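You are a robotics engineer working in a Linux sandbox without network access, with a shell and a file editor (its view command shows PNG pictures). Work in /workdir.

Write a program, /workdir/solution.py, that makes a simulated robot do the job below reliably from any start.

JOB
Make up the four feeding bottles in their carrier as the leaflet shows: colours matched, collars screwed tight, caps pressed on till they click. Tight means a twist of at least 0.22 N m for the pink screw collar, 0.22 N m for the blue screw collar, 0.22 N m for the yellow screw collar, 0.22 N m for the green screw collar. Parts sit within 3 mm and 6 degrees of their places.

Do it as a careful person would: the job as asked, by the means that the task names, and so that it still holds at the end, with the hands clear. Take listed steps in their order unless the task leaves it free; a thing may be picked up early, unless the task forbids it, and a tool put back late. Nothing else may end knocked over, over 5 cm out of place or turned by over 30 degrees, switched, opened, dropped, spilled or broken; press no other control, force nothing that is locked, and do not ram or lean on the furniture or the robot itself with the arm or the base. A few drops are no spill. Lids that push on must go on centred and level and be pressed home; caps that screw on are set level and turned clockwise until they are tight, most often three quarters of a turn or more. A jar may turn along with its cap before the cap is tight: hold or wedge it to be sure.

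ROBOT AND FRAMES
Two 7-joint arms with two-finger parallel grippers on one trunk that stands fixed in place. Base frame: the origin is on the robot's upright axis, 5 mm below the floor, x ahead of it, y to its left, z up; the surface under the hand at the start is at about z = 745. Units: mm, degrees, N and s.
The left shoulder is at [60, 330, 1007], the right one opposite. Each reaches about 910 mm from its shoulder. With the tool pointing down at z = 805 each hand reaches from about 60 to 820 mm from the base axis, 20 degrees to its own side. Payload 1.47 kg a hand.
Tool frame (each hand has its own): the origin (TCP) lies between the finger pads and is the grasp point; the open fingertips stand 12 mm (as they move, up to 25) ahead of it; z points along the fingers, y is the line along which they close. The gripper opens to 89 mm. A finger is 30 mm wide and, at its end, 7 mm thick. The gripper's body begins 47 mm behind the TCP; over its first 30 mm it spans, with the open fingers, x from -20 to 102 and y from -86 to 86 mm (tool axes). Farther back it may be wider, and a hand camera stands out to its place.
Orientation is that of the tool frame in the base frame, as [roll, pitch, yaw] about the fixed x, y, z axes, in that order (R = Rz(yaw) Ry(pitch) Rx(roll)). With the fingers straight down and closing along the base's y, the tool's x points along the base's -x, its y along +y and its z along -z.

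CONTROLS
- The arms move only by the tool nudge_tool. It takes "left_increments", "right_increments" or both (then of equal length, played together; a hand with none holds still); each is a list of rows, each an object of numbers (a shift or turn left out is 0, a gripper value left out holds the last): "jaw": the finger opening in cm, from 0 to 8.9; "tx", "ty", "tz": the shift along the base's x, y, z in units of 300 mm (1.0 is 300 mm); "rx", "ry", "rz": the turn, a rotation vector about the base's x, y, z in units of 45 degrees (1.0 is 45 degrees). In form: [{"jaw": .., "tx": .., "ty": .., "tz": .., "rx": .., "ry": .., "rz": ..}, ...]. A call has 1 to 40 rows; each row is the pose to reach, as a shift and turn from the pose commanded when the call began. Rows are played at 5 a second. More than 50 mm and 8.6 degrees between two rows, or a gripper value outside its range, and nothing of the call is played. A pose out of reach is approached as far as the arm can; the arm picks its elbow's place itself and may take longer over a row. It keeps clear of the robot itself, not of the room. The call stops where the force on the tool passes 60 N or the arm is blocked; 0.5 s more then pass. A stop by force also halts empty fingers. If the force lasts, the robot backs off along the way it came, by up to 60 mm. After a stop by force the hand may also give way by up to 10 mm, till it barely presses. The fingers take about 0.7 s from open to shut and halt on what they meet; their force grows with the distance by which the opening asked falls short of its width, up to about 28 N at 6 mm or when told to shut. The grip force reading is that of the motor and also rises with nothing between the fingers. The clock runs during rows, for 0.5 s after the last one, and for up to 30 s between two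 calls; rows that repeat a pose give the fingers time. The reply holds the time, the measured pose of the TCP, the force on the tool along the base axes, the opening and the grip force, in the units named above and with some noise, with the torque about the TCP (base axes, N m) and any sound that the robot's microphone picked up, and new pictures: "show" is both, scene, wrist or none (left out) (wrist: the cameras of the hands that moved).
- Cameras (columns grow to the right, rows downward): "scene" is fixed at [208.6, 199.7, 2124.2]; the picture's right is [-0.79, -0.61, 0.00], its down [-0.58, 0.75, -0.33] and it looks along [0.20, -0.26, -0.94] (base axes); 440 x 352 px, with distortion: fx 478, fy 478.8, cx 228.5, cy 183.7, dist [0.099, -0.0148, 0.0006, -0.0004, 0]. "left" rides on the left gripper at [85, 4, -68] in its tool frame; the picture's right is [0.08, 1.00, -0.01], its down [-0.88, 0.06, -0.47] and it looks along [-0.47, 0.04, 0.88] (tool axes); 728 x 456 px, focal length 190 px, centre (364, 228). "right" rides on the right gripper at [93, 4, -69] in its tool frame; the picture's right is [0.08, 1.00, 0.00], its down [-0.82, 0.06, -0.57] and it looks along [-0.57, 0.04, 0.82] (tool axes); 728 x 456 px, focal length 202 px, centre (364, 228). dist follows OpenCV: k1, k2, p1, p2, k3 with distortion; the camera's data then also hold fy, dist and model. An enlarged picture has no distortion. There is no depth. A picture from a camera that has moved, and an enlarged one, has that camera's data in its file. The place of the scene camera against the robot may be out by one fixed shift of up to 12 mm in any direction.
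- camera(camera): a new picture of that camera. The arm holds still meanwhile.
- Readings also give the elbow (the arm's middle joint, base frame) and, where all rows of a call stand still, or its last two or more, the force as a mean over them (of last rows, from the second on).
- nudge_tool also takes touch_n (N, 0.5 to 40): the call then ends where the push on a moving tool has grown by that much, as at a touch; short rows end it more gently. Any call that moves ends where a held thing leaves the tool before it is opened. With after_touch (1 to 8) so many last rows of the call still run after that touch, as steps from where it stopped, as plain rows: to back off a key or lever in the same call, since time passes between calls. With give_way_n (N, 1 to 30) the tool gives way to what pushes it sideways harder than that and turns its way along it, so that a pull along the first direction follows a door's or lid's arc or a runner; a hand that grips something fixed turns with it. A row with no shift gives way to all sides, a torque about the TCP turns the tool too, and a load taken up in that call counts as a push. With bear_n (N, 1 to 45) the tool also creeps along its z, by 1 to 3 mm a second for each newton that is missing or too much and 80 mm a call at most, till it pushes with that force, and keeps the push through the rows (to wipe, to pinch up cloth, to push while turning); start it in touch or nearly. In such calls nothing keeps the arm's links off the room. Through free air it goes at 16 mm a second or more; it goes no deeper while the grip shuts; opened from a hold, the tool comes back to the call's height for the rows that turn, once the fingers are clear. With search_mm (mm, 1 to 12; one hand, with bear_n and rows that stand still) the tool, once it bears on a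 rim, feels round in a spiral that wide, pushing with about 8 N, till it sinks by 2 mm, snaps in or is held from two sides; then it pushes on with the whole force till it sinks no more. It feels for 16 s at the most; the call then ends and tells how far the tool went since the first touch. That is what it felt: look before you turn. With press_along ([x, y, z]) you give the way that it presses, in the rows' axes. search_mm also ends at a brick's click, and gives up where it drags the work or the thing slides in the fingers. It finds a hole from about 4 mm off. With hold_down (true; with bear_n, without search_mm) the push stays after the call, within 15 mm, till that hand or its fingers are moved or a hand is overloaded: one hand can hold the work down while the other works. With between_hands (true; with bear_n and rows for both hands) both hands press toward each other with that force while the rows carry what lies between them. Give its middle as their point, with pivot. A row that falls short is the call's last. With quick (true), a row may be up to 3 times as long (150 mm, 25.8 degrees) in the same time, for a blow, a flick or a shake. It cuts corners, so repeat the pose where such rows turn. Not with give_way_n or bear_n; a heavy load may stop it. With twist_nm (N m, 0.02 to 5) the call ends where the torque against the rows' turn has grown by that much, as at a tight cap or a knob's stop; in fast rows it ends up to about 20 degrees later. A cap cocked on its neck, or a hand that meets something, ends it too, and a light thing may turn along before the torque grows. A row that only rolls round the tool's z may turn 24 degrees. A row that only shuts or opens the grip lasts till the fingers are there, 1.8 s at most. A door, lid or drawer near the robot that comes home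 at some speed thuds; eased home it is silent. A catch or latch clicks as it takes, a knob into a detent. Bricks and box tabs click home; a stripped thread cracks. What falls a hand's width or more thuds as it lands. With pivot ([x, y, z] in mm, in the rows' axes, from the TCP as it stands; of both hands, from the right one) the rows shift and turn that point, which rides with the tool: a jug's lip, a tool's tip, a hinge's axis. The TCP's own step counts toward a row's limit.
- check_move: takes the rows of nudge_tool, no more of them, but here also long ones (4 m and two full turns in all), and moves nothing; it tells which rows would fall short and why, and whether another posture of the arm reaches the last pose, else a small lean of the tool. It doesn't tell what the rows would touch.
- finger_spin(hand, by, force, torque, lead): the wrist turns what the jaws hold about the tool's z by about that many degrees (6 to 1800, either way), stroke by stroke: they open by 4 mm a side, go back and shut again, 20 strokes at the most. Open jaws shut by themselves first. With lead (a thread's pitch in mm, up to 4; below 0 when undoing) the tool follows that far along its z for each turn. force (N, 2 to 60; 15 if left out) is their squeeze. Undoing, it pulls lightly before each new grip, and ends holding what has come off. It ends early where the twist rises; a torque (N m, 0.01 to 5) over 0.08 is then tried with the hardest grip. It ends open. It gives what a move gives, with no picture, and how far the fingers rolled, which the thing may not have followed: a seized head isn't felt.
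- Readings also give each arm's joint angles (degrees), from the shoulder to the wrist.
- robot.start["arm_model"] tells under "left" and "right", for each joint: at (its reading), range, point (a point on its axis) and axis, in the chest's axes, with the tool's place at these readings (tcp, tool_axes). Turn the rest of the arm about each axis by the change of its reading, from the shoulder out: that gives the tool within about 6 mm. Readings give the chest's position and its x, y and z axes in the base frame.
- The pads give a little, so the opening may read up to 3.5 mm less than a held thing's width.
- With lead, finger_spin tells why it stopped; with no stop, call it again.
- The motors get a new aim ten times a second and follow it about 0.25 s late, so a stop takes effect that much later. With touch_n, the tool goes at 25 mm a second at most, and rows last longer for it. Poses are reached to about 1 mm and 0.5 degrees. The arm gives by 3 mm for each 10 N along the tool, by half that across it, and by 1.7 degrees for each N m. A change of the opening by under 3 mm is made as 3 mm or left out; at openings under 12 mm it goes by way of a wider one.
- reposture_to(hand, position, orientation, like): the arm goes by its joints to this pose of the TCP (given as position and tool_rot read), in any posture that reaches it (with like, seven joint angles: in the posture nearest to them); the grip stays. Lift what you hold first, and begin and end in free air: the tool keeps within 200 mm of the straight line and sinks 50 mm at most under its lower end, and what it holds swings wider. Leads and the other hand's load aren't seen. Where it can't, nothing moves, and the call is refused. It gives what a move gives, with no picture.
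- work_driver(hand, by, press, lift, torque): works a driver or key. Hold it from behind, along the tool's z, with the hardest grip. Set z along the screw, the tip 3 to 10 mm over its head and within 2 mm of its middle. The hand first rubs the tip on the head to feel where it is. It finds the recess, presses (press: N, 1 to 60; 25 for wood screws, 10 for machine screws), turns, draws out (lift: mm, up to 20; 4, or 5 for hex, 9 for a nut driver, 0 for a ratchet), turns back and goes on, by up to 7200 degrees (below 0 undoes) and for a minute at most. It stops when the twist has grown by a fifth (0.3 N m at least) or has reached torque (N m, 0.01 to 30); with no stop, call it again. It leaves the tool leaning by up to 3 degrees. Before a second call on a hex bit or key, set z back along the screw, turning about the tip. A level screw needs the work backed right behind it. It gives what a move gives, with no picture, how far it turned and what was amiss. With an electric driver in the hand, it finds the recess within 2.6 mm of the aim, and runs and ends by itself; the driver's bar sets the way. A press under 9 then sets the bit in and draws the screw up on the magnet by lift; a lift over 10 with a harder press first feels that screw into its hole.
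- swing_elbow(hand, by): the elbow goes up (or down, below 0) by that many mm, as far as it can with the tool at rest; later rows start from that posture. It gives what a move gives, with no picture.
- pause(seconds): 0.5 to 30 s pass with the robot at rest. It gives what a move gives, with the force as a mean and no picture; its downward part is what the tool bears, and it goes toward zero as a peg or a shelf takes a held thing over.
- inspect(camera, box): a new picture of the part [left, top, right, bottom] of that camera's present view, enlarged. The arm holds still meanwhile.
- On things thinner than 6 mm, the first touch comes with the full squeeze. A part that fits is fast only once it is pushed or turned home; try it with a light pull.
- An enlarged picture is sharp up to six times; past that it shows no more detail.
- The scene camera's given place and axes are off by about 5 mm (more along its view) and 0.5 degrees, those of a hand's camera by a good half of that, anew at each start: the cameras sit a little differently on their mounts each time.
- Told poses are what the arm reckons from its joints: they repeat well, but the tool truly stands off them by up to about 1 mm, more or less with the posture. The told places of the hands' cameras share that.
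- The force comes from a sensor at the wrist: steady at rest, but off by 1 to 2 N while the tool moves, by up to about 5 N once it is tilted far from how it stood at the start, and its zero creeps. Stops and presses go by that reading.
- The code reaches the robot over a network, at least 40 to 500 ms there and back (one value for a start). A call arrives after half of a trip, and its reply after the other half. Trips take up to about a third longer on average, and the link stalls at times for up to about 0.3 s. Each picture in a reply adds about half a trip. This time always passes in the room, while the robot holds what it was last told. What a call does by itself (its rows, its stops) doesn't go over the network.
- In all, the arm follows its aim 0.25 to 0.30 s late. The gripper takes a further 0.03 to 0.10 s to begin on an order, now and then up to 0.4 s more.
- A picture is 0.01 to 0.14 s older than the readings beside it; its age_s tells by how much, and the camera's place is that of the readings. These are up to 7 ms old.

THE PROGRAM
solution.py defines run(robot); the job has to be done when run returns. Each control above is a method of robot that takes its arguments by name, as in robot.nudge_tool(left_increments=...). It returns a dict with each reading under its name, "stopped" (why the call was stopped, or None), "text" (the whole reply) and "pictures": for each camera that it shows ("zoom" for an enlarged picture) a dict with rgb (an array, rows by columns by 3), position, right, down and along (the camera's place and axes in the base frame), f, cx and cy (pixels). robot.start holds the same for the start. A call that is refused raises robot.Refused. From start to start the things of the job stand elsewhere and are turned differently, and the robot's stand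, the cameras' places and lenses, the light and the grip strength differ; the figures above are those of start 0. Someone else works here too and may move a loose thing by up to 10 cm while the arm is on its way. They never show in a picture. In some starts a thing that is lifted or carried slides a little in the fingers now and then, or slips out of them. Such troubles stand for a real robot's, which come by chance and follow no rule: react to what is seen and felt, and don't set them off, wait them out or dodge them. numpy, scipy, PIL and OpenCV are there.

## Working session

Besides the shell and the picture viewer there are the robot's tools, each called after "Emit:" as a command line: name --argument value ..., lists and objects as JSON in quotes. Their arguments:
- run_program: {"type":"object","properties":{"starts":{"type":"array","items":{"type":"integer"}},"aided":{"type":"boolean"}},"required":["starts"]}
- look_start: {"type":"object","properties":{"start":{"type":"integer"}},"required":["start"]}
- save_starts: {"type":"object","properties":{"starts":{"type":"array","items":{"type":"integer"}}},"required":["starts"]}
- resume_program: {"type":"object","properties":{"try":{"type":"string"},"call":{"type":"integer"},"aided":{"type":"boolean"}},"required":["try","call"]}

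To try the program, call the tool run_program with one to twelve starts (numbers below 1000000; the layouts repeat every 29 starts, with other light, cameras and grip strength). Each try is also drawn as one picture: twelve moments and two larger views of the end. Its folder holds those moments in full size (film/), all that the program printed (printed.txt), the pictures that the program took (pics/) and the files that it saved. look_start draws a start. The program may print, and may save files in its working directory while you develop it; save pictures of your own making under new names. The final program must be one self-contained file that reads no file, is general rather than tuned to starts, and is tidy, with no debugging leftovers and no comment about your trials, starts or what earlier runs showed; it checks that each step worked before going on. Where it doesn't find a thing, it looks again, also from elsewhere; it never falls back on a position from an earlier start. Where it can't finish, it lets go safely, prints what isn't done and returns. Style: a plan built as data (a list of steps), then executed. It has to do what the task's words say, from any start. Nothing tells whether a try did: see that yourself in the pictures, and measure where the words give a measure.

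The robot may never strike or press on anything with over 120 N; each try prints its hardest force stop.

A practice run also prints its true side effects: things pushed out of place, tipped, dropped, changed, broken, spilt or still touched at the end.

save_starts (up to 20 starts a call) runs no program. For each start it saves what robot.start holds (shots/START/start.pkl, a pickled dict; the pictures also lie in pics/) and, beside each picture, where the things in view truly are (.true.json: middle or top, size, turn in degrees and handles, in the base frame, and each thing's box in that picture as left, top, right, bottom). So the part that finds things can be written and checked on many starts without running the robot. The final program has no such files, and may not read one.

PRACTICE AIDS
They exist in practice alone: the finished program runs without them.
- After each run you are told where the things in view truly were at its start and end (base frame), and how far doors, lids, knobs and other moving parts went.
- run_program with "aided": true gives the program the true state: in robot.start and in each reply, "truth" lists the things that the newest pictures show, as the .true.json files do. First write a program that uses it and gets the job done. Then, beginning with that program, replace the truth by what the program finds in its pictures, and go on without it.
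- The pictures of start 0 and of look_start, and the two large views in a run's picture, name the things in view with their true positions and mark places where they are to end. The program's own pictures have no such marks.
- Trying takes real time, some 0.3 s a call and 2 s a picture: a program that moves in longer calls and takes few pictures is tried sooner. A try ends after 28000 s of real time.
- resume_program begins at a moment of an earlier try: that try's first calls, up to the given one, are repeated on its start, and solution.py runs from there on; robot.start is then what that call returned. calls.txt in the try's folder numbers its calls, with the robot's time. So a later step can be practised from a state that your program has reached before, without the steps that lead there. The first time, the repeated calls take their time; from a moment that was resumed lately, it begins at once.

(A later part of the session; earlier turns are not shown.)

```bash
cd /workdir && cat dev/src/f_hand.py
```

```text
# ---------------------------------------------------------------- gripping and moving

# Bands that the fingers may take: (z that the fingertips reach, z of the band's other end, radius, cost).
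BANDS = {BOTTLE: ((64, 85, 26.4, 0), (26, 4, 27.35, 1)),
         TUBE: ((64.8, 73.5, 10.9, 0), (57, 70, 21.1, 0.3), (48, 72, 21.1, 1.2), (68, 56, 21.1, 1.5),
                (22, 52, 3.9, 0.8), (9, 39, 3.9, 0.8), (-4, 28, 3.9, 1), (44, 20, 3.9, 0.5), (24, 4, 3.9, 0.8)),
         TEAT: ((5, 16, 15.8, 0), (8, -3, 21, 1)),
         COLLAR: ((3.5, 16, 27.3, 0), (13, 0, 27.3, 1)),
         CAP: ((4.5, 17, 26.75, 0), (14, 0, 26.75, 1)),
         RING: ((8, 25, 32.4, 0),)}
ENDS = {TUBE: (56, 75.8, 4.3), COLLAR: (0, 23.1, 5), CAP: (0, 41, 0)}    # faces to pinch, and the radius reached
SUNK = {BOTTLE: 26, TUBE: 62}       # how much of a seated part is inside the one below it
HOLDING_BANDS = ((56, 85, 26.4, 0), (44, 85, 26.4, 0))
DROP = 16                           # the most that a part may be left to sink onto its seat
SQUEEZE = {TEAT: 4.5, CAP: 3.5}     # how far the jaws may close on parts that a hard grip would put out of round
TILTS = (0, 12, -12, 22, -22, 32, -32, 45, -45, 58, -58, 70, -70, 82, -82)
SPINS = np.arange(0, 360, 10)
RUN_UP = 45                         # from how far a hand goes along its fingers to a part that has fallen over
SPARE = 11                          # how much wider than a part the jaws open


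@dataclass(eq=False)
class Grip:
    part: Part              # in the tool frame
    width: float
    cost: float = 0.0
    proud: float = 0.0      # how far above its seat the part has to be let go

    def pose(self, part, y):
        """The tool pose that has this grip on a part, with the tool axis that crosses the part nearest to y."""
        across = X if abs(self.part.axis[1]) > 0.7 else Y
        R = frame(np.broadcast_to(part.axis, np.shape(y)), y) @ frame(self.part.axis, across).T
        return part.foot - R @ self.part.foot, R


def grips(part, bands=None, tilts=TILTS):
    """Grips on a part; a tilted finger reaches just as deep with its corner as a straight one."""
    found = []
    for (tip, end, radius, cost), tilt in product(bands or BANDS[part.kind], tilts):
        side, slope, width = np.copysign(1, tilt), np.tan(np.radians(abs(tilt))) + 1e-9, 2 * radius * part.size
        axis = np.sign(end - tip) * leaning(180 - tilt, 0)
        proud = max(SUNK.get(part.kind, 0) - tip, 0) * part.size if end > tip else np.inf
        deep = np.clip(0.17 * abs(end - tip) * (1 / slope - slope), -11, 15)
        shallow = [abs(end - tip) / 2 / slope - depth for depth in (8, 4.5) if not bands and abs(tilt) > 50]
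        for inset in [deep] + [inset for inset in shallow if inset > deep + 2.5]:
            reached = [-15 * side, 0, fingertip(width)] + inset * side * leaning(90 - tilt, 0)
            found.append(Grip(replace(part, foot=reached - axis * tip * part.size, axis=axis), width,
                              cost + abs(tilt) / 60 + (inset - deep) / 12, proud))
    return found


def end_grips(part):
    """Grips that close along a part's axis; they only serve to get it out of an awkward place."""
    if part.kind not in ENDS:
        return []
    low, high, radius = np.multiply(ENDS[part.kind], part.size)
    return [Grip(replace(part, foot=np.array([x, -side * (low + high) / 2, fingertip(high - low) + radius]), axis=side * Y),
                 high - low, 3 + abs(x) / 16, np.inf) for side, x in product((1, -1), (0, 8, -8))]


def pokes(part, z):
    """Grips that set the nearly shut fingertips on a part's axis at the height z."""
    return grips(part, ((z, z + 0.01, 7, 0),), TILTS[:7])


@dataclass(eq=False)
class Stance:
    """A hand's pose and posture for one grip."""
    hand: "Hand"
    grip: Grip
    p: np.ndarray
    R: np.ndarray
    q: np.ndarray
    spin: int
    cost: float

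    @cached_property
    def body(self):
        return self.hand.balls(self.p[None], self.R[None], self.q[None], self.grip.width + SPARE)[0]

    def balls(self, back=0, margin=0):
        """The hand and arm as balls, drawn back along the fingers, with a margin round all but the fingers."""
        return self.body - [*self.R[:, 2] * back, 0] + (self.body[:, 3:] > 8) * [0, 0, 0, margin]


class Hand:
    """One arm with its gripper and camera."""

    def __init__(self, robot, side):
        self.robot, self.side, self.sign = robot, side, 1 if side == "left" else -1
        self.chain, self.lens, self.held, self.clicks = Chain(robot.start, side), Lens(), None, 0
        self.note(robot.start)
        self.aim = self.p, self.R
        self.picture = robot.start["pictures"][side]
        self.camera = (self.picture["position"] - self.p) @ self.R
        self.camera_axes = self.R.T @ np.array([self.picture[k] for k in ("right", "down", "along")]).T

    def note(self, reply):
        self.p, rpy, q, self.force, self.torque, self.opening, self.squeeze = (
            np.array(reply[f"{self.side}_{name}"], float)
            for name in ("position", "tool_rot", "joint angles", "force", "torque", "opening", "grip_force"))
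        self.R, self.q = Rot.from_euler("xyz", rpy, degrees=True).as_matrix(), np.radians(q)
        self.reply = reply
        self.clicks += any(line.startswith("heard") and ("snap" in line or "click" in line) for line in reply["text"].splitlines())
        told(self, reply)  #dev

    @property
    def load(self):
        return self.held.part.carried(self.p, self.R)

    def balls(self, p, R, q=None, opening=None):
        """The gripper as balls at rows of poses, and the arm too where its posture is given."""
        opening = self.opening if opening is None else opening
        balls = carried(np.vstack([finger_balls(opening), palm_balls(opening, self.camera)]), p, R)
        return balls if q is None else np.concatenate([balls, arm_balls(self.chain, q)], 1)

    def hang(self, R):
        """How far the fingertips, or what they hold, reach below the TCP."""
        return max(25, -self.held.part.carried(0, R).cloud()[:, 2].min() if self.held else 0)

    def body(self):
        return self.balls(self.p[None], self.R[None], self.q[None])[0]

    def play(self, poses, jaw=None, loaded=False, **stops):
        """Run through poses, one a row; tells whether the last was reached without a stop."""
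        while poses:
            p, R = self.aim
            turns = Rot.from_matrix([pose[1] @ R.T for pose in poses[:40]]).as_rotvec(degrees=True)
            count = max(1, np.append(length(turns) > 110, True).argmax())
            rows = [dict(zip(("tx", "ty", "tz", "rx", "ry", "rz"), map(float, [*(pose[0] - p) / 300, *spin / 45])))
                    for pose, spin in zip(poses[:count], turns)]
            if jaw is not None:
                rows[0]["jaw"] = float(np.clip(jaw / 10, 0, 8.9))
            reply = self.robot.nudge_tool(**{f"{self.side}_increments": rows}, **stops)
            self.note(reply)
            (p, R), poses, jaw = poses[count - 1], poses[count:], None
            slip = Rot.from_matrix(self.R @ R.T).as_rotvec()
            if reply["stopped"] or (not loaded and (length(self.p - p) > 4 or length(slip) > 0.04)):
                log("   short", self.side, p, self.p, np.degrees(length(slip)))  #dev
                self.aim = self.p, self.R
                return False
            trust = 0 if loaded else 0.25
            self.aim = p + trust * (self.p - p), Rot.from_rotvec(trust * slip).as_matrix() @ R
        return True

    def go(self, p, R=None, pace=35, **options):
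        return self.play(paced([self.aim, (p, self.aim[1] if R is None else R)], pace), **options)

    def feel(self, p, R, way=Z, gently=10, touch=4.0):
        """Go to a pose against the given way, slowly at the last, until a touch; returns what is left to go."""
        slow = (p + way * np.clip((self.aim[0] - p) @ way, 0, gently), R)
        self.play(paced([self.aim, slow], 15) + paced([slow, (p, R)], 2.5), touch_n=touch)
        return (self.p - p) @ way

    def set_jaw(self, opening, **options):
        self.play([self.aim], jaw=opening, **options)

    def shut_on(self, grip, **options):
        """Shut the fingers for a grip, and open them again if their opening and force do not fit it."""
        squeeze = SQUEEZE.get(grip.part.kind)
        self.set_jaw(grip.width - squeeze if squeeze else 0, **options)
        log("grasp", grip.part.kind.name, "width %.1f opening %.1f force %.1f" % (grip.width, self.opening, self.squeeze)) if not options else 0  #dev
        if not (self.opening < grip.width + 2 if squeeze else abs(self.opening - grip.width) < 4.5 and self.squeeze > 8):
            self.set_jaw(max(grip.width, self.opening) + SPARE)
            raise Trouble(f"the fingers missed the {grip.part.kind.name}")

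    def let_go(self):
        self.set_jaw(self.held.width + SPARE + 1)
        self.held = None

    def check_load(self, doubt=False):
        """At any sign that a held part is gone, shut the fingers right up to learn whether it is."""
        signs = doubt or self.opening < 3.5 or any(word in self.reply["text"] for word in ("left the tool", "thud"))
        if self.held and signs:
            self.set_jaw(0)
            if self.opening < 3.5:
                name, self.held = self.held.part.kind.name, None
                raise Trouble(f"the {name} slipped out of the {self.side} hand")

    def obstructed(self):
        """Whether the last move ended against something."""
        return length(self.force) > 9 or any(word in self.reply["text"] for word in ("something outside", "passed its limit"))

    def reposture(self, p, R, q):
        log("   reposture", self.side, p, np.degrees(self.q), np.degrees(q))  #dev
        self.note(self.robot.reposture_to(hand=self.side, position=p.tolist(), like=np.degrees(q).tolist(),
                                          orientation=Rot.from_matrix(R).as_euler("xyz", degrees=True).tolist()))
        self.aim = self.p, self.R

    def look(self, points, margin, blinds):
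        """An enlarged picture that takes in the points with a margin round them; blinds are balls in the way."""
        local = ((np.atleast_2d(points) - self.p) @ self.R - self.camera) @ self.camera_axes
        blinds = blinds[length(blinds[:, :3] - self.p - self.R @ self.camera) - blinds[:, 3] < length(local).mean() + 10]
        scale = self.picture["f"] / np.maximum(local[:, 2:], 30)
        pixels = local[:, :2] * scale + (self.picture["cx"], self.picture["cy"])
        size = np.array(self.picture["rgb"].shape[1::-1])
        low = np.clip((pixels - margin * scale).min(0), 0, size - 40)
        return self.zoom([*low, *np.clip((pixels + margin * scale).max(0), low + 40, size)], blinds)

    def zoom(self, box, blinds):
        reply = self.robot.inspect(camera=self.side, box=[int(edge) for edge in box])
        return View(reply["pictures"]["zoom"], self.lens, blinds)


def paced(poses, pace, degrees=7.0):
    """Rows along a path of poses, no more than pace mm and so many degrees apart."""
    points, turns = np.array([pose[0] for pose in poses]), Rot.from_matrix([pose[1] for pose in poses])
    rows = np.maximum(length(np.diff(points, axis=0)) / pace, np.degrees((turns[1:] * turns[:-1].inv()).magnitude()) / degrees)
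    clock = np.r_[0, np.cumsum(rows + 1e-6)]
    ticks = np.linspace(0, clock[-1], int(np.ceil(clock[-1])) + 1)[1:]
    return list(zip(np.array([np.interp(ticks, clock, c) for c in points.T]).T, Slerp(clock, turns)(ticks).as_matrix()))


def outward(hand, point, tilt):
    """Tool axes that point down, tilted away from the hand's shoulder, with the camera on the far side."""
    away = point - hand.chain.points[0]
    return turn(Z, np.degrees(np.arctan2(away[1], away[0]))) @ turn(Y, -tilt) @ np.diag([1.0, -1, -1])


def gaps(tree, balls):
    """Least gap between each row of balls and a cloud of points."""
    return (np.minimum(tree.query(balls[..., :3], distance_upper_bound=balls[..., 3].max() + 25)[0], 99) - balls[..., 3]).min(1)


class Arms:
    """Both hands, moved clear of the scene and of each other."""

    def __init__(self, robot):
        self.hands = [Hand(robot, side) for side in ("left", "right")]
        self.scene = None

    def other(self, hand):
        return self.hands[hand is self.hands[0]]

    def home(self, hand):
        p = hand.chain.points[0] + [300, 210 * hand.sign, 20]
        R = outward(hand, p, 10)
        return p, R, hand.chain.solve(p[None], R[None])[0][0]

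    def park(self, hand):
        p, R, q = self.home(hand)
        if length(hand.p - p) > 20:
            self.travel(hand, p, R, q)

    def look(self, hand, points, margin):
        return hand.look(points, margin, np.vstack([h.body() for h in self.hands]))

    def stances(self, hand, part, choices, own=(), aloft=False):
        """Every clear and reachable way for a hand to have one of the grips on a part, best first."""
        level = unit(np.cross(Z, part.axis)) if 5 < part.tilt < 175 else Y
        around, stack = self.scene.obstacles([part, *own]), cKDTree(np.vstack([p.cloud() for p in (part, *own)]))
        itself, found = cKDTree(part.cloud()), []
        for grip in choices:
            p, R = grip.pose(part, turn(part.axis, SPINS) @ level)
            wide = grip.width + SPARE
            fingers = carried(np.vstack([finger_balls(grip.width), finger_balls(wide)]), p, R)
            palm = palm_balls(wide, hand.camera)
            palm = carried(np.vstack([palm, palm - [0, 0, RUN_UP, 0]]) if part.fallen and not aloft else palm, p, R)
            above = np.minimum(*((b[..., 2] - b[..., 3] - self.scene.floor(b)).min(1) - spare
                                 for b, spare in ((fingers, 1.5), (palm, 4))))
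            fits = np.flatnonzero((above > 0) & (R[:, 2, 2] < 0.05))
            if len(fits) and gaps(itself, fingers[:1])[0] > -1.5:
                room = np.minimum(gaps(around, fingers[fits]), gaps(around, palm[fits]) - 2)
                room = np.minimum(room, 4 * gaps(stack, palm[fits]) - 4)
                found += [Stance(hand, grip, p[i], R[i], None, SPINS[i], 3 * np.exp(-gap / 3) + R[i, 2, 1] ** 2 * (not aloft))
                          for i, gap in zip(fits, room) if gap > 1]
        if not found:
            return []
        p, R = np.array([s.p for s in found]), np.array([s.R for s in found])
        q, strain = hand.chain.solve(p, R)
        if not aloft:
            lifted, high = (hand.chain.solve(np.c_[p[:, :2], z], R, q, 20)[1]
                            for z in (p[:, 2] + 90, np.maximum(p[:, 2], self.scene.table + 235)))
            strain = np.maximum(strain, lifted) + 2 * np.isinf(high)
            idle = self.other(hand)
            parked = idle.balls(*(a[None] for a in self.home(idle)))[0]
            strain[gap_between(hand.balls(p, R, q)[:, -22:], parked[-22:]) < 50] = np.inf
        arm = arm_balls(hand.chain, q)
        strain[np.minimum(gaps(around, arm), (arm[..., 2] - arm[..., 3]).min(1) - self.scene.table) < 20] = np.inf
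        found = [replace(s, q=q[i], cost=s.cost + 0.6 * strain[i]) for i, s in enumerate(found) if strain[i] < np.inf]
        return sorted(found, key=lambda s: s.cost + s.grip.cost)

    def room(self, hand, p, R, around):
        """Clearance of a hand and its load at rows of poses."""
        balls = hand.balls(p, R, opening=hand.opening if hand.held else 70)
        if hand.held:
            points = hand.held.part.cloud()[::23]
            balls = np.concatenate([balls, carried(np.c_[points, np.full(len(points), 6.0)], p, R)], 1)
        return np.minimum(gaps(around, balls), gap_between(balls, self.other(hand).body()))

    def travel(self, hand, p, R, q=None, jaw=None):
        """Go straight up, across at a clear height with the wrist turning as its joints allow, and down."""
        q = hand.chain.solve(p[None], R[None])[0][0] if q is None else q
        around, routes = self.scene and self.scene.obstacles(), []
        ends = np.array([hand.aim[0], p])
        lowest = ends[:, 2].max()
        if around:
            far = length((p - hand.p)[:2]) > 130
            lowest = self.scene.table + 135 * self.scene.size + hand.hang(hand.R) if far else ends[:, 2].min()
        for level in lowest + np.arange(0, 220, 15):
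            ends[:, 2] = np.maximum(ends[:, 2], level)
            line, turns = hand.chain.swing(ends, np.array([hand.aim[1], R]), [hand.q, q])
            line[:, 2] = np.maximum(line[:, 2], np.linspace(*line[[0, -1], 2], len(line)))
            routes.append((self.room(hand, line, turns, around).min() if around else np.inf, line, turns))
            if routes[-1][0] > 12:
                break
        room, line, turns = max(routes, key=lambda route: route[0])
        if room < 3:
            raise Trouble(f"the {hand.side} hand has no clear way")
        rise, cross = paced([hand.aim, (line[0], turns[0])], 35), paced(list(zip(line, turns)), 42)
        sink = paced([cross[-1], (p, R)], 35)
        arrived = hand.play(rise + cross + sink + sink[-1:], jaw=jaw)
        hand.check_load()
        if not arrived:
            if hand.obstructed() or hand.p[2] < line[0, 2] - 15:
                raise Trouble(f"the {hand.side} hand was held up on its way")
            hand.reposture(line[-1] + Z * 30, R, q)
            if not hand.go(p, R):
                raise Trouble(f"the {hand.side} hand did not reach its goal")
            hand.check_load()

    def hover(self, stance, target, jaw=None, slant=0, elsewhere=False):
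        """Travel to a clear spot near a stance from which the camera sees a target past the fingers.

        Where there is a choice, it also sees what the target stands on, at some slant from the vertical.
        """
        hand, R = stance.hand, stance.R
        back = -unit((R[:, 0] + R[:, 2] * (R[2, 0] > 0)) * [1, 1, 0])
        offsets = grid(np.arange(30, 260, 10), np.arange(-60, 181, 15), np.arange(-90, 91, 30))
        spots = stance.p + offsets @ [Z, back, np.cross(Z, back)]
        eyes, base = spots + R @ hand.camera, np.minimum(target, [np.inf, np.inf, self.scene.table + 45])
        flaws = [angle(base - eyes, R @ hand.camera_axes[:, 2]) - 42, slant - angle(eyes - target, Z),
                 (60 - length(spots - hand.p)) * elsewhere]
        spots = spots[np.argsort(np.abs(offsets) @ [1, 1, 2.5] + 8 * np.maximum(flaws, 0).sum(0))]
        sight = (target - spots) @ R - hand.camera
        blinds = np.vstack([finger_balls(jaw or hand.opening), palm_balls(jaw or hand.opening, hand.camera)[:-2]])
        rays = blinds[:, :3] - hand.camera
        beside = angle(sight[:, None], rays) - np.degrees(blinds[:, 3] / length(rays))
        good = (beside.min(1) > 7) & (angle(sight, Z * 22 - hand.camera) > 19) & (angle(sight, hand.camera_axes[:, 2]) < 40)
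        near = [part for part in self.scene.loose + self.scene.stacked() if length((part.foot - target)[:2]) < 170]
        top = max([target[2]] + [part.cloud()[:, 2].max() for part in near])
        spots = spots[good & (spots[:, 2] > top + 14 + hand.hang(R))][:200]
        if len(spots):
            turns = np.broadcast_to(R, (len(spots), 3, 3))
            strain = hand.chain.solve(spots, turns, [stance.q] * len(spots), 20)[1]
            spots = spots[(self.room(hand, spots, turns, self.scene.obstacles()) > 12) & (strain < np.inf)]
        if not len(spots):
            raise Trouble("there is no clear spot to look from")
        self.travel(hand, spots[0], R, stance.q, jaw)

    def lower(self, hand, p, R, way=Z, **options):
        """From a hover, go over a pose and feel down to it, lastly against a way; returns what is left to go."""
        entry = p + way * RUN_UP
        path = [hand.aim, (np.r_[entry[:2], hand.aim[0][2]], R)] + [(entry, R)] * bool(way[2] < 0.999)
        if not hand.play(paced(path, 20)):
            hand.check_load()
            raise Trouble(f"the {hand.side} hand did not get over its goal")
        left = hand.feel(p, R, way, **options)
        hand.check_load()
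        return left

    def lift(self, hand, rise):
        start = hand.aim[0], hand.aim[1]
        clear, top = (start[0] + Z * min(rise, 36), start[1]), (start[0] + Z * rise, start[1])
        hand.play(paced([start, clear], 12) + paced([clear, top], 30))
        hand.check_load()
```

```bash
cd /workdir && sed -n 1,330p dev/src/g_job.py
```

```text
# ---------------------------------------------------------------- the job

TABLE_GUESS = 740
STATIONS = ((360, 140), (600, 140), (600, 420), (360, 420))
TIGHT, FIRM = 0.3, 0.5      # twists: the least that is accepted, and what is aimed for
PRESS = 50                  # the hardest push on a cap


class Job(Arms):
    """The steps of the job. Each one checks its own result and raises Trouble if it is not good."""

    def __init__(self, robot):
        super().__init__(robot)
        self.unfolded = self.oriented = False
        self.surveys, self.positioned = 0, None
        self.fast, self.tries = {COLLAR: [], CAP: []}, Counter()
        self.troubles, self.random = [], np.random.default_rng(0)

    def whim(self):
        """A random cost that grows with each failure, so that the next try differs from the last."""
        return 0.5 * len(self.troubles) * self.random.random()

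    # ---- finding things

    def unfold(self):
        """Bring both arms into an elbow-up posture, with the cameras on the far side of the hands."""
        for hand in sorted(self.hands, key=lambda hand: -hand.sign * hand.p[1]):
            p = hand.chain.points[0] + [390, 0, 45]
            hand.go(p, pace=45)
            hand.reposture(p, outward(hand, p, 0), Chain.EASY)
        self.unfolded = True

    def survey(self):
        """Pictures of the whole table top, from somewhat different places each time."""
        shift = np.array([(0, 0), (50, 45), (-20, -35), (75, -10)][self.surveys % 4])
        self.surveys += 1
        views = []
        for hand in sorted(self.hands, key=lambda hand: hand.sign * hand.p[1]):
            for x, y in STATIONS + shift:
                R = outward(hand, hand.chain.points[0] + X, 25)
                self.travel(hand, np.array([x, y * hand.sign, TABLE_GUESS + 260.0]), R, jaw=89)
                views.append(hand.zoom((108, 0, 620, 320), np.vstack([h.body() for h in self.hands])))
            self.park(hand)
        return views

    def get_bearings(self):
        """Find the carrier, calibrate both cameras on it, feel its height, and then find everything else."""
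        self.scene = None
        views = self.survey()
        carrier, view = spot_carrier(views[:2] + views[4:6], TABLE_GUESS, (0.9, 0.95, 1, 1.05, 1.1))
        carrier, close, plate = carrier.refit([view], (3, 3, 0.01), 3, 0.03), {}, None
        if carrier.match < 0.4:
            raise Trouble("the carrier was not found")
        for hand in self.hands:
            self.park(self.other(hand))
            close[hand] = [self.view_carrier(hand, carrier, *pose) for pose in ((-90, 175), (0, 270), (90, 175))]
            carrier = calibrate(hand.lens, close[hand], carrier, plate)
            plate = carrier.centre[2] + PLATE * carrier.size
            view = close[hand][1]
            white = np.median(view.read(view.rgb, view.pixels(np.r_[carrier.centre[:2], plate] + circle(15, 3) * 15)), 0)
            hand.lens.gain = white.mean() / white
        self.map_scene(views, carrier, [BOTTLE])
        found = []
        for hand in self.hands[::-1]:
            felt = self.touch_plate(hand)
            found.append(calibrate(hand.lens, close[hand], carrier, felt))
            log("calibrated", hand.side, hand.lens.error, found[-1].centre, found[-1].yaw, "%.3f" % found[-1].size, felt)  #dev
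            seen = found[-1].refit([self.view_carrier(hand, carrier, 0, 175)], (3, 3, 1), 1)
            if seen.match < 0.45 or abs(felt - plate) > 9.5:
                raise Trouble("the carrier is not where it was seen")
        self.map_scene(views, Carrier((found[0].centre + found[1].centre) / 2, found[1].yaw,
                                      (found[0].size + found[1].size) / 2), SEATS)
        self.oriented = True

    def map_scene(self, views, carrier, kinds):
        scene = Scene(carrier)
        scene.find_fixtures(views)
        scene.name_pockets(views)
        scene.take_stock(views, kinds)
        self.scene = scene

    def view_carrier(self, hand, carrier, spin, rise, margin=50):
        far = length((carrier.centre - hand.chain.points[0])[:2])
        R = outward(hand, carrier.centre, np.clip((far - 620) / 6, 0, 35))
        self.travel(hand, carrier.centre + R[:, 2] / R[2, 2] * rise, R @ turn(Z, spin), jaw=89)
        return self.look(hand, [ring.middle for ring in carrier.rings()], margin)

    def touch_plate(self, hand):
        """The height of the carrier's plate, felt between its rings."""
        spot = Part(POST, self.scene.carrier.centre + Z * (PLATE + 3 - height(POST)) * self.scene.size, Z, self.scene.size)
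        stance = self.best(self.stances(hand, spot, pokes(spot, height(POST))), "touch the carrier")
        self.park(self.other(hand))
        self.travel(hand, stance.p + Z * 130, stance.R, stance.q, jaw=stance.grip.width)
        hand.go(stance.p + Z * 45)
        left = hand.feel(stance.p - Z * 15, stance.R, gently=22)
        self.lift(hand, 100)
        return spot.at(height(POST))[2] - 15 + left

    def look_again(self):
        """Find the carrier and the loose parts afresh."""
        views, scene = self.survey(), self.scene
        guesses = [scene.carrier, spot_carrier(views[:2] + views[4:6], scene.table, [scene.size])[0]]
        fits = []
        for guess in guesses:
            trial = copy(scene)
            trial.move_carrier(guess)
            near = sorted(views, key=lambda view: -view.trust(guess.centre))[:3]
            fits.append(trial.carrier.refit(near, (4, 4, 0.1), 2, cover=trial.stacked()))
        log("carrier again", *[(c.centre, c.yaw, c.match) for c in fits])  #dev
        scene.move_carrier(max(fits, key=lambda carrier: carrier.match))
        scene.find_fixtures(views)
        hand = min(self.hands, key=lambda hand: length(hand.p - scene.carrier.centre))
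        scene.take_stock(views + [self.view_carrier(hand, scene.carrier, spin, 235, 110) for spin in (-70, 70)], SEATS)

    def sight_stack(self, view, colour, cover=()):
        """Bring the places of the carrier and of one pocket's stack up to date from a close picture."""
        scene = self.scene
        carrier = scene.carrier.refit([view], (2, 2, 0.2), 1, cover=[*cover, *scene.stacked()])
        log("carrier", carrier.centre, "%.1f %.2f" % (carrier.yaw, carrier.match))  #dev
        if carrier.match > 0.4:
            scene.move_carrier(carrier)
        stack = scene.stacks[colour] or [scene.ring(colour)]
        cover = [*cover, *scene.stacked(but=colour), *(r for r in scene.carrier.rings() if scene.stacks[colour])]
        stack = fit([view], lambda v: [part.moved(v) for part in stack], (1.5, 1.5, 0.01), cover)
        if not shows([view], stack[-1]):
            if scene.stacks[colour] and colour not in self.fast.get(stack[-1].kind, ()):
                scene.stacks[colour].pop()
            raise Trouble(f"the {colour} pocket is not as it was left")
        if scene.stacks[colour]:
            scene.stacks[colour] = stack
        else:
            scene.move_carrier(replace(scene.carrier, centre=scene.carrier.centre + stack[0].foot - scene.ring(colour).foot))

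    # ---- choosing

    def best(self, stances, purpose):
        if not stances:
            raise Trouble(f"no hand can {purpose}")
        return min(stances, key=lambda s: s.cost + s.grip.cost + self.whim())

    def placings(self, hand, choices, kind, colour):
        """Stances that set a part on its seat, for those grips that leave its foot free."""
        choices = [grip for grip in choices if grip.proud < DROP and grip.part.axis[2] < -0.2]
        return self.stances(hand, self.scene.seat(kind, colour), choices, self.scene.stacks[colour])

    def choose(self, kind, pockets):
        """The part to take next, the stance to take it in, and its pocket.

        A part that sits badly in the carrier comes first, then those that have fallen over, then far pockets.
        """
        pockets = sorted(pockets, key=lambda colour: -self.scene.ring(colour).foot[0])
        parts = [part for part in self.scene.loose if part.kind is kind]
        parts = [part for part in parts if self.scene.on_carrier(part.middle)] or parts
        rounds = [([part], pockets) for part in parts if part.fallen] + [(parts, [colour]) for colour in pockets]
        model = Part(kind, 0 * Z, Z, self.scene.size)
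        choices = grips(model) + end_grips(model)

        @lru_cache(None)
        def placing_costs(hand, colour):
            return {s.grip: s.cost for s in self.placings(hand, choices, kind, colour)[::-1]}

        for candidates, colours in rounds:
            options = []
            for part, hand in product(candidates, self.hands):
                matching = [colour for colour in colours if own_colour(kind, colour) == part.colour]
                usable = [grip for grip in choices if part.fallen or (grip.part.axis[2] < -0.6 and grip.proud < DROP)]
                for stance, colour in product(self.stances(hand, part, usable, self.under(part)) if matching else (), matching):
                    cost = placing_costs(hand, colour).get(stance.grip, np.inf)
                    if part.fallen:
                        passed_on = placing_costs(self.other(hand), colour)
                        cost = min([cost] + [3.5 + grip.cost + c for grip, c in passed_on.items() if stance.grip.proud > 10])
                    options.append((cost + stance.cost + stance.grip.cost + self.whim(), part, stance, colour))
            options = [option for option in options if option[0] < np.inf]
            if options:
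                log("choice", *[(o[0], o[1].foot, o[1].tilt, o[2].hand.side, angle(o[2].grip.part.axis, -Z), o[2].grip.width, o[2].spin, o[2].cost, o[3]) for o in [min(options, key=lambda option: option[0])]][0])  #dev
                return min(options, key=lambda option: option[0])[1:]
        raise Trouble(f"no {kind.name} was found that a hand can take")

    def under(self, part):
        """The stack that a part is perched on, if any."""
        return [p for p in self.scene.stacked() if length((p.foot - part.middle)[:2]) < 20]

    # ---- taking and placing

    @staticmethod
    def grasp(hand, part, grip):
        hand.shut_on(grip)
        hand.held = replace(grip, part=part.carried(-hand.p @ hand.R, hand.R.T))

    def pick(self, part, stance):
        """Look at a loose part from close by, take it and lift it."""
        hand, scene = stance.hand, self.scene
        self.park(self.other(hand))
        others = [p for p in scene.loose if p is not part]
        cover = [p for p in others + scene.stacked() if length(p.foot - part.foot) < 160]
        for _ in range(3):
            self.hover(stance, part.at(part.kind.core[1]), jaw=stance.grip.width + SPARE)
            view = self.look(hand, [part.foot, part.at(height(part.kind))], 42)
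            seen = plainer(*(refit([view], part, *spread, cover) for spread in (((3, 3, 2.5), 5), ((6, 6, 5), 12))))
            if part.tilt < 8 and part.foot[2] < scene.floor(part.foot) + 2:
                standing = replace(part, foot=np.r_[part.foot[:2], scene.floor(part.foot)])
                seen = plainer(refit([view], standing, (3, 3, 0.7), 1.5, cover), seen)
            if not shows([view], seen):
                scene.doubted.append(part)
                raise Trouble(f"the {part.kind.name} is not where it was seen")
            part, scene.loose = seen, others + [seen]
            same = self.stances(hand, part, [stance.grip], self.under(part))
            if not same:
                raise Rethink(f"the {part.kind.name} needs another grip")
            alike = [s for s in same if angle(s.R.T, stance.R.T).max() < 25]
            stance = self.best(alike or same, f"take the {part.kind.name}")
            if alike:
                break
        left = self.lower(hand, stance.p, stance.R, -stance.R[:, 2] if part.fallen else Z, gently=5)
        if left > 2.5:
            raise Trouble(f"the fingers met something beside the {part.kind.name}")
        self.grasp(hand, part, stance.grip)
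        scene.loose = others
        self.lift(hand, 85)

    def sight_load(self, hand, view):
        """Measure how a part really sits in the fingers; tells whether it is seen there."""
        def posed(v):
            spin = Rot.from_rotvec([v[4], v[3], 0], degrees=True).as_matrix()
            pivot = Z * (fingertip(hand.opening) - 6)
            return [hand.held.part.carried(pivot - spin @ pivot + v[:3], spin).carried(hand.p, hand.R)]

        fits = [fit([view], posed, spread)[0] for spread in ((1.5, 0.6, 1.0, 2, 0.7), (4, 0.6, 5, 8, 1))]
        seen = plainer(*fits)
        log("load", (seen.middle - hand.load.middle) @ hand.R, "lean %.1f" % angle(seen.axis, hand.load.axis), "%.2f %.2f" % (fits[0].match, fits[1].match))  #dev
        if shown := shows([view], seen):
            hand.held = replace(hand.held, part=seen.carried(-hand.p @ hand.R, hand.R.T))
        return shown

    def hand_over(self, giver, colour):
        """Pass a part to the other hand, in a grip from which that one can set it in place."""
        taker, part = self.other(giver), giver.load
        placing = {s.grip: s.cost for s in self.placings(taker, grips(part), part.kind, colour)[::-1]}
        meeting, options = np.array([470, 0, self.scene.table + 290]), []
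        for axis in leaning(*grid([50, 70, 90, 110], 90 * taker.sign + np.array([-25, 0, 25])).T):
            shown = replace(part, axis=axis, foot=meeting - axis * height(part.kind) / 2)
            takes = self.stances(taker, shown, list(placing), aloft=True)[:60]
            for give in self.stances(giver, shown, [giver.held], aloft=True)[:16:2] if takes else ():
                apart = np.min([gap_between(np.array([take.balls(back, 4) for take in takes]), give.balls(0, 4))
                                for back in (0, 15, 40)], 0)
                options += [(give.cost + take.cost + take.grip.cost + placing[take.grip] + 3 * np.exp(-gap / 4), give, take)
                            for take, gap in zip(takes, apart) if gap > 2.5]
        if not options:
            self.put_back(giver)
            raise Rethink(f"the {part.kind.name} had to be laid down for another grip")
        _, give, take = min(options, key=lambda option: option[0])
        log("handover", give.p, give.R[:, 2], take.p, take.R[:, 2], np.degrees(give.q), np.degrees(take.q))  #dev
        way = -take.R[:, 2]
        self.travel(giver, give.p, give.R, give.q)
        self.travel(taker, take.p + way * 55, take.R, take.q, jaw=take.grip.width + SPARE)
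        ends = [giver.load.foot, giver.load.at(height(part.kind))]
        self.sight_load(giver, self.look(giver, ends, 40))
        view = self.look(taker, ends, 40)
        seen = plainer(*(refit([view], giver.load, [shift] * 3, lean) for shift, lean in ((1.5, 1.5), (5, 8))))
        if not shows([view], seen):
            raise Trouble(f"the {part.kind.name} is not seen in the other hand")
        p, R = take.grip.pose(seen, take.R[:, 1])
        taker.go(p + way * 45, R)
        if taker.feel(p, R, way) > 2.5:
            taker.go(p + way * 70)
            raise Trouble("the hands met too early")
        try:
            self.grasp(taker, seen, take.grip)
            giver.let_go()
        finally:
            empty = giver if taker.held else taker
            empty.go(empty.aim[0] - empty.R[:, 2] * 80, pace=20)
        self.park(giver)
        return taker

    def place(self, hand, colour):
        """Set the part in a hand on its seat, let go, and look whether it sits."""
        kind, scene, clicks = hand.held.part.kind, self.scene, hand.clicks
        for _ in range(4):
            stance = self.best(self.placings(hand, [hand.held], kind, colour), f"set the {kind.name} in place")
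            top = (scene.stacks[colour] or [scene.ring(colour)])[-1]
            self.hover(stance, top.at(height(top.kind)))
            view = self.look(hand, [hand.load.foot, hand.load.at(height(kind)), top.at(height(top.kind)), scene.ring(colour).foot], 38)
            if not self.sight_load(hand, view):
                hand.check_load(doubt=True)
                raise Trouble(f"the {kind.name} is not seen in the fingers")
            self.sight_stack(view, colour, [hand.load])
            seat = scene.seat(kind, colour)
            p, R = hand.held.pose(seat.moved(Z * hand.held.proud), stance.R[:, 1])
            if angle(R[:, 2], stance.R[:, 2]) < 5:
                if self.settle(hand, p, R):
                    break
                self.lift(hand, 30)
        else:
            raise Trouble(f"the {kind.name} does not go onto its seat")
        hand.let_go()
        scene.stacks[colour].append(seat)
        self.lift(hand, 36)
        self.check_top(stance, colour)
        if kind is CAP and hand.clicks > clicks:
            self.fast[CAP].append(colour)

    def settle(self, hand, p, R):
        """Feel a held part down onto its seat, and where it catches just short of that, a little to each side.

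        Tells whether it may be let go. A collar that has reached its thread would lift the bottle, so it stays.
        """
        kind = hand.held.part.kind
        seated, caught = {COLLAR: (4, 8.5), CAP: (4, 8.5), TEAT: (3, 12)}.get(kind, (3, 3))
        left = self.lower(hand, p - Z * 0.7, R, gently=15) - 0.7
        log("placed", kind.name, "left %.1f" % left, hand.p - p, hand.force)  #dev
        for shift in np.vstack([0 * X, circle(1, 1.6) * 0.9, circle(1, 1.1) * 1.9]):
            if not seated < left < 14:
                break
            depth, touch = (5, 8) if kind is COLLAR and left < caught else (0.7, 4)
            hand.go(p + shift + Z * (left + 2.5), R)
            left = hand.feel(p + shift - Z * depth, R, gently=20, touch=touch) - depth
            log("   again", shift, "left %.1f" % left)  #dev
            hand.check_load()
        return left < caught

    def check_top(self, stance, colour):
        """Look whether the top part of a stack sits as it should; if it does not seem to, look from elsewhere too."""
        scene, views = self.scene, []
        seat = scene.stacks[colour][-1]
        cover = [part for part in scene.stacked() + scene.carrier.rings() if part is not seat]
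        for elsewhere in (False, True):
            self.hover(stance, seat.at(height(seat.kind)), slant=22, elsewhere=elsewhere)
            views.append(self.look(stance.hand, [seat.at(height(seat.kind)), scene.ring(colour).foot], 42))
```

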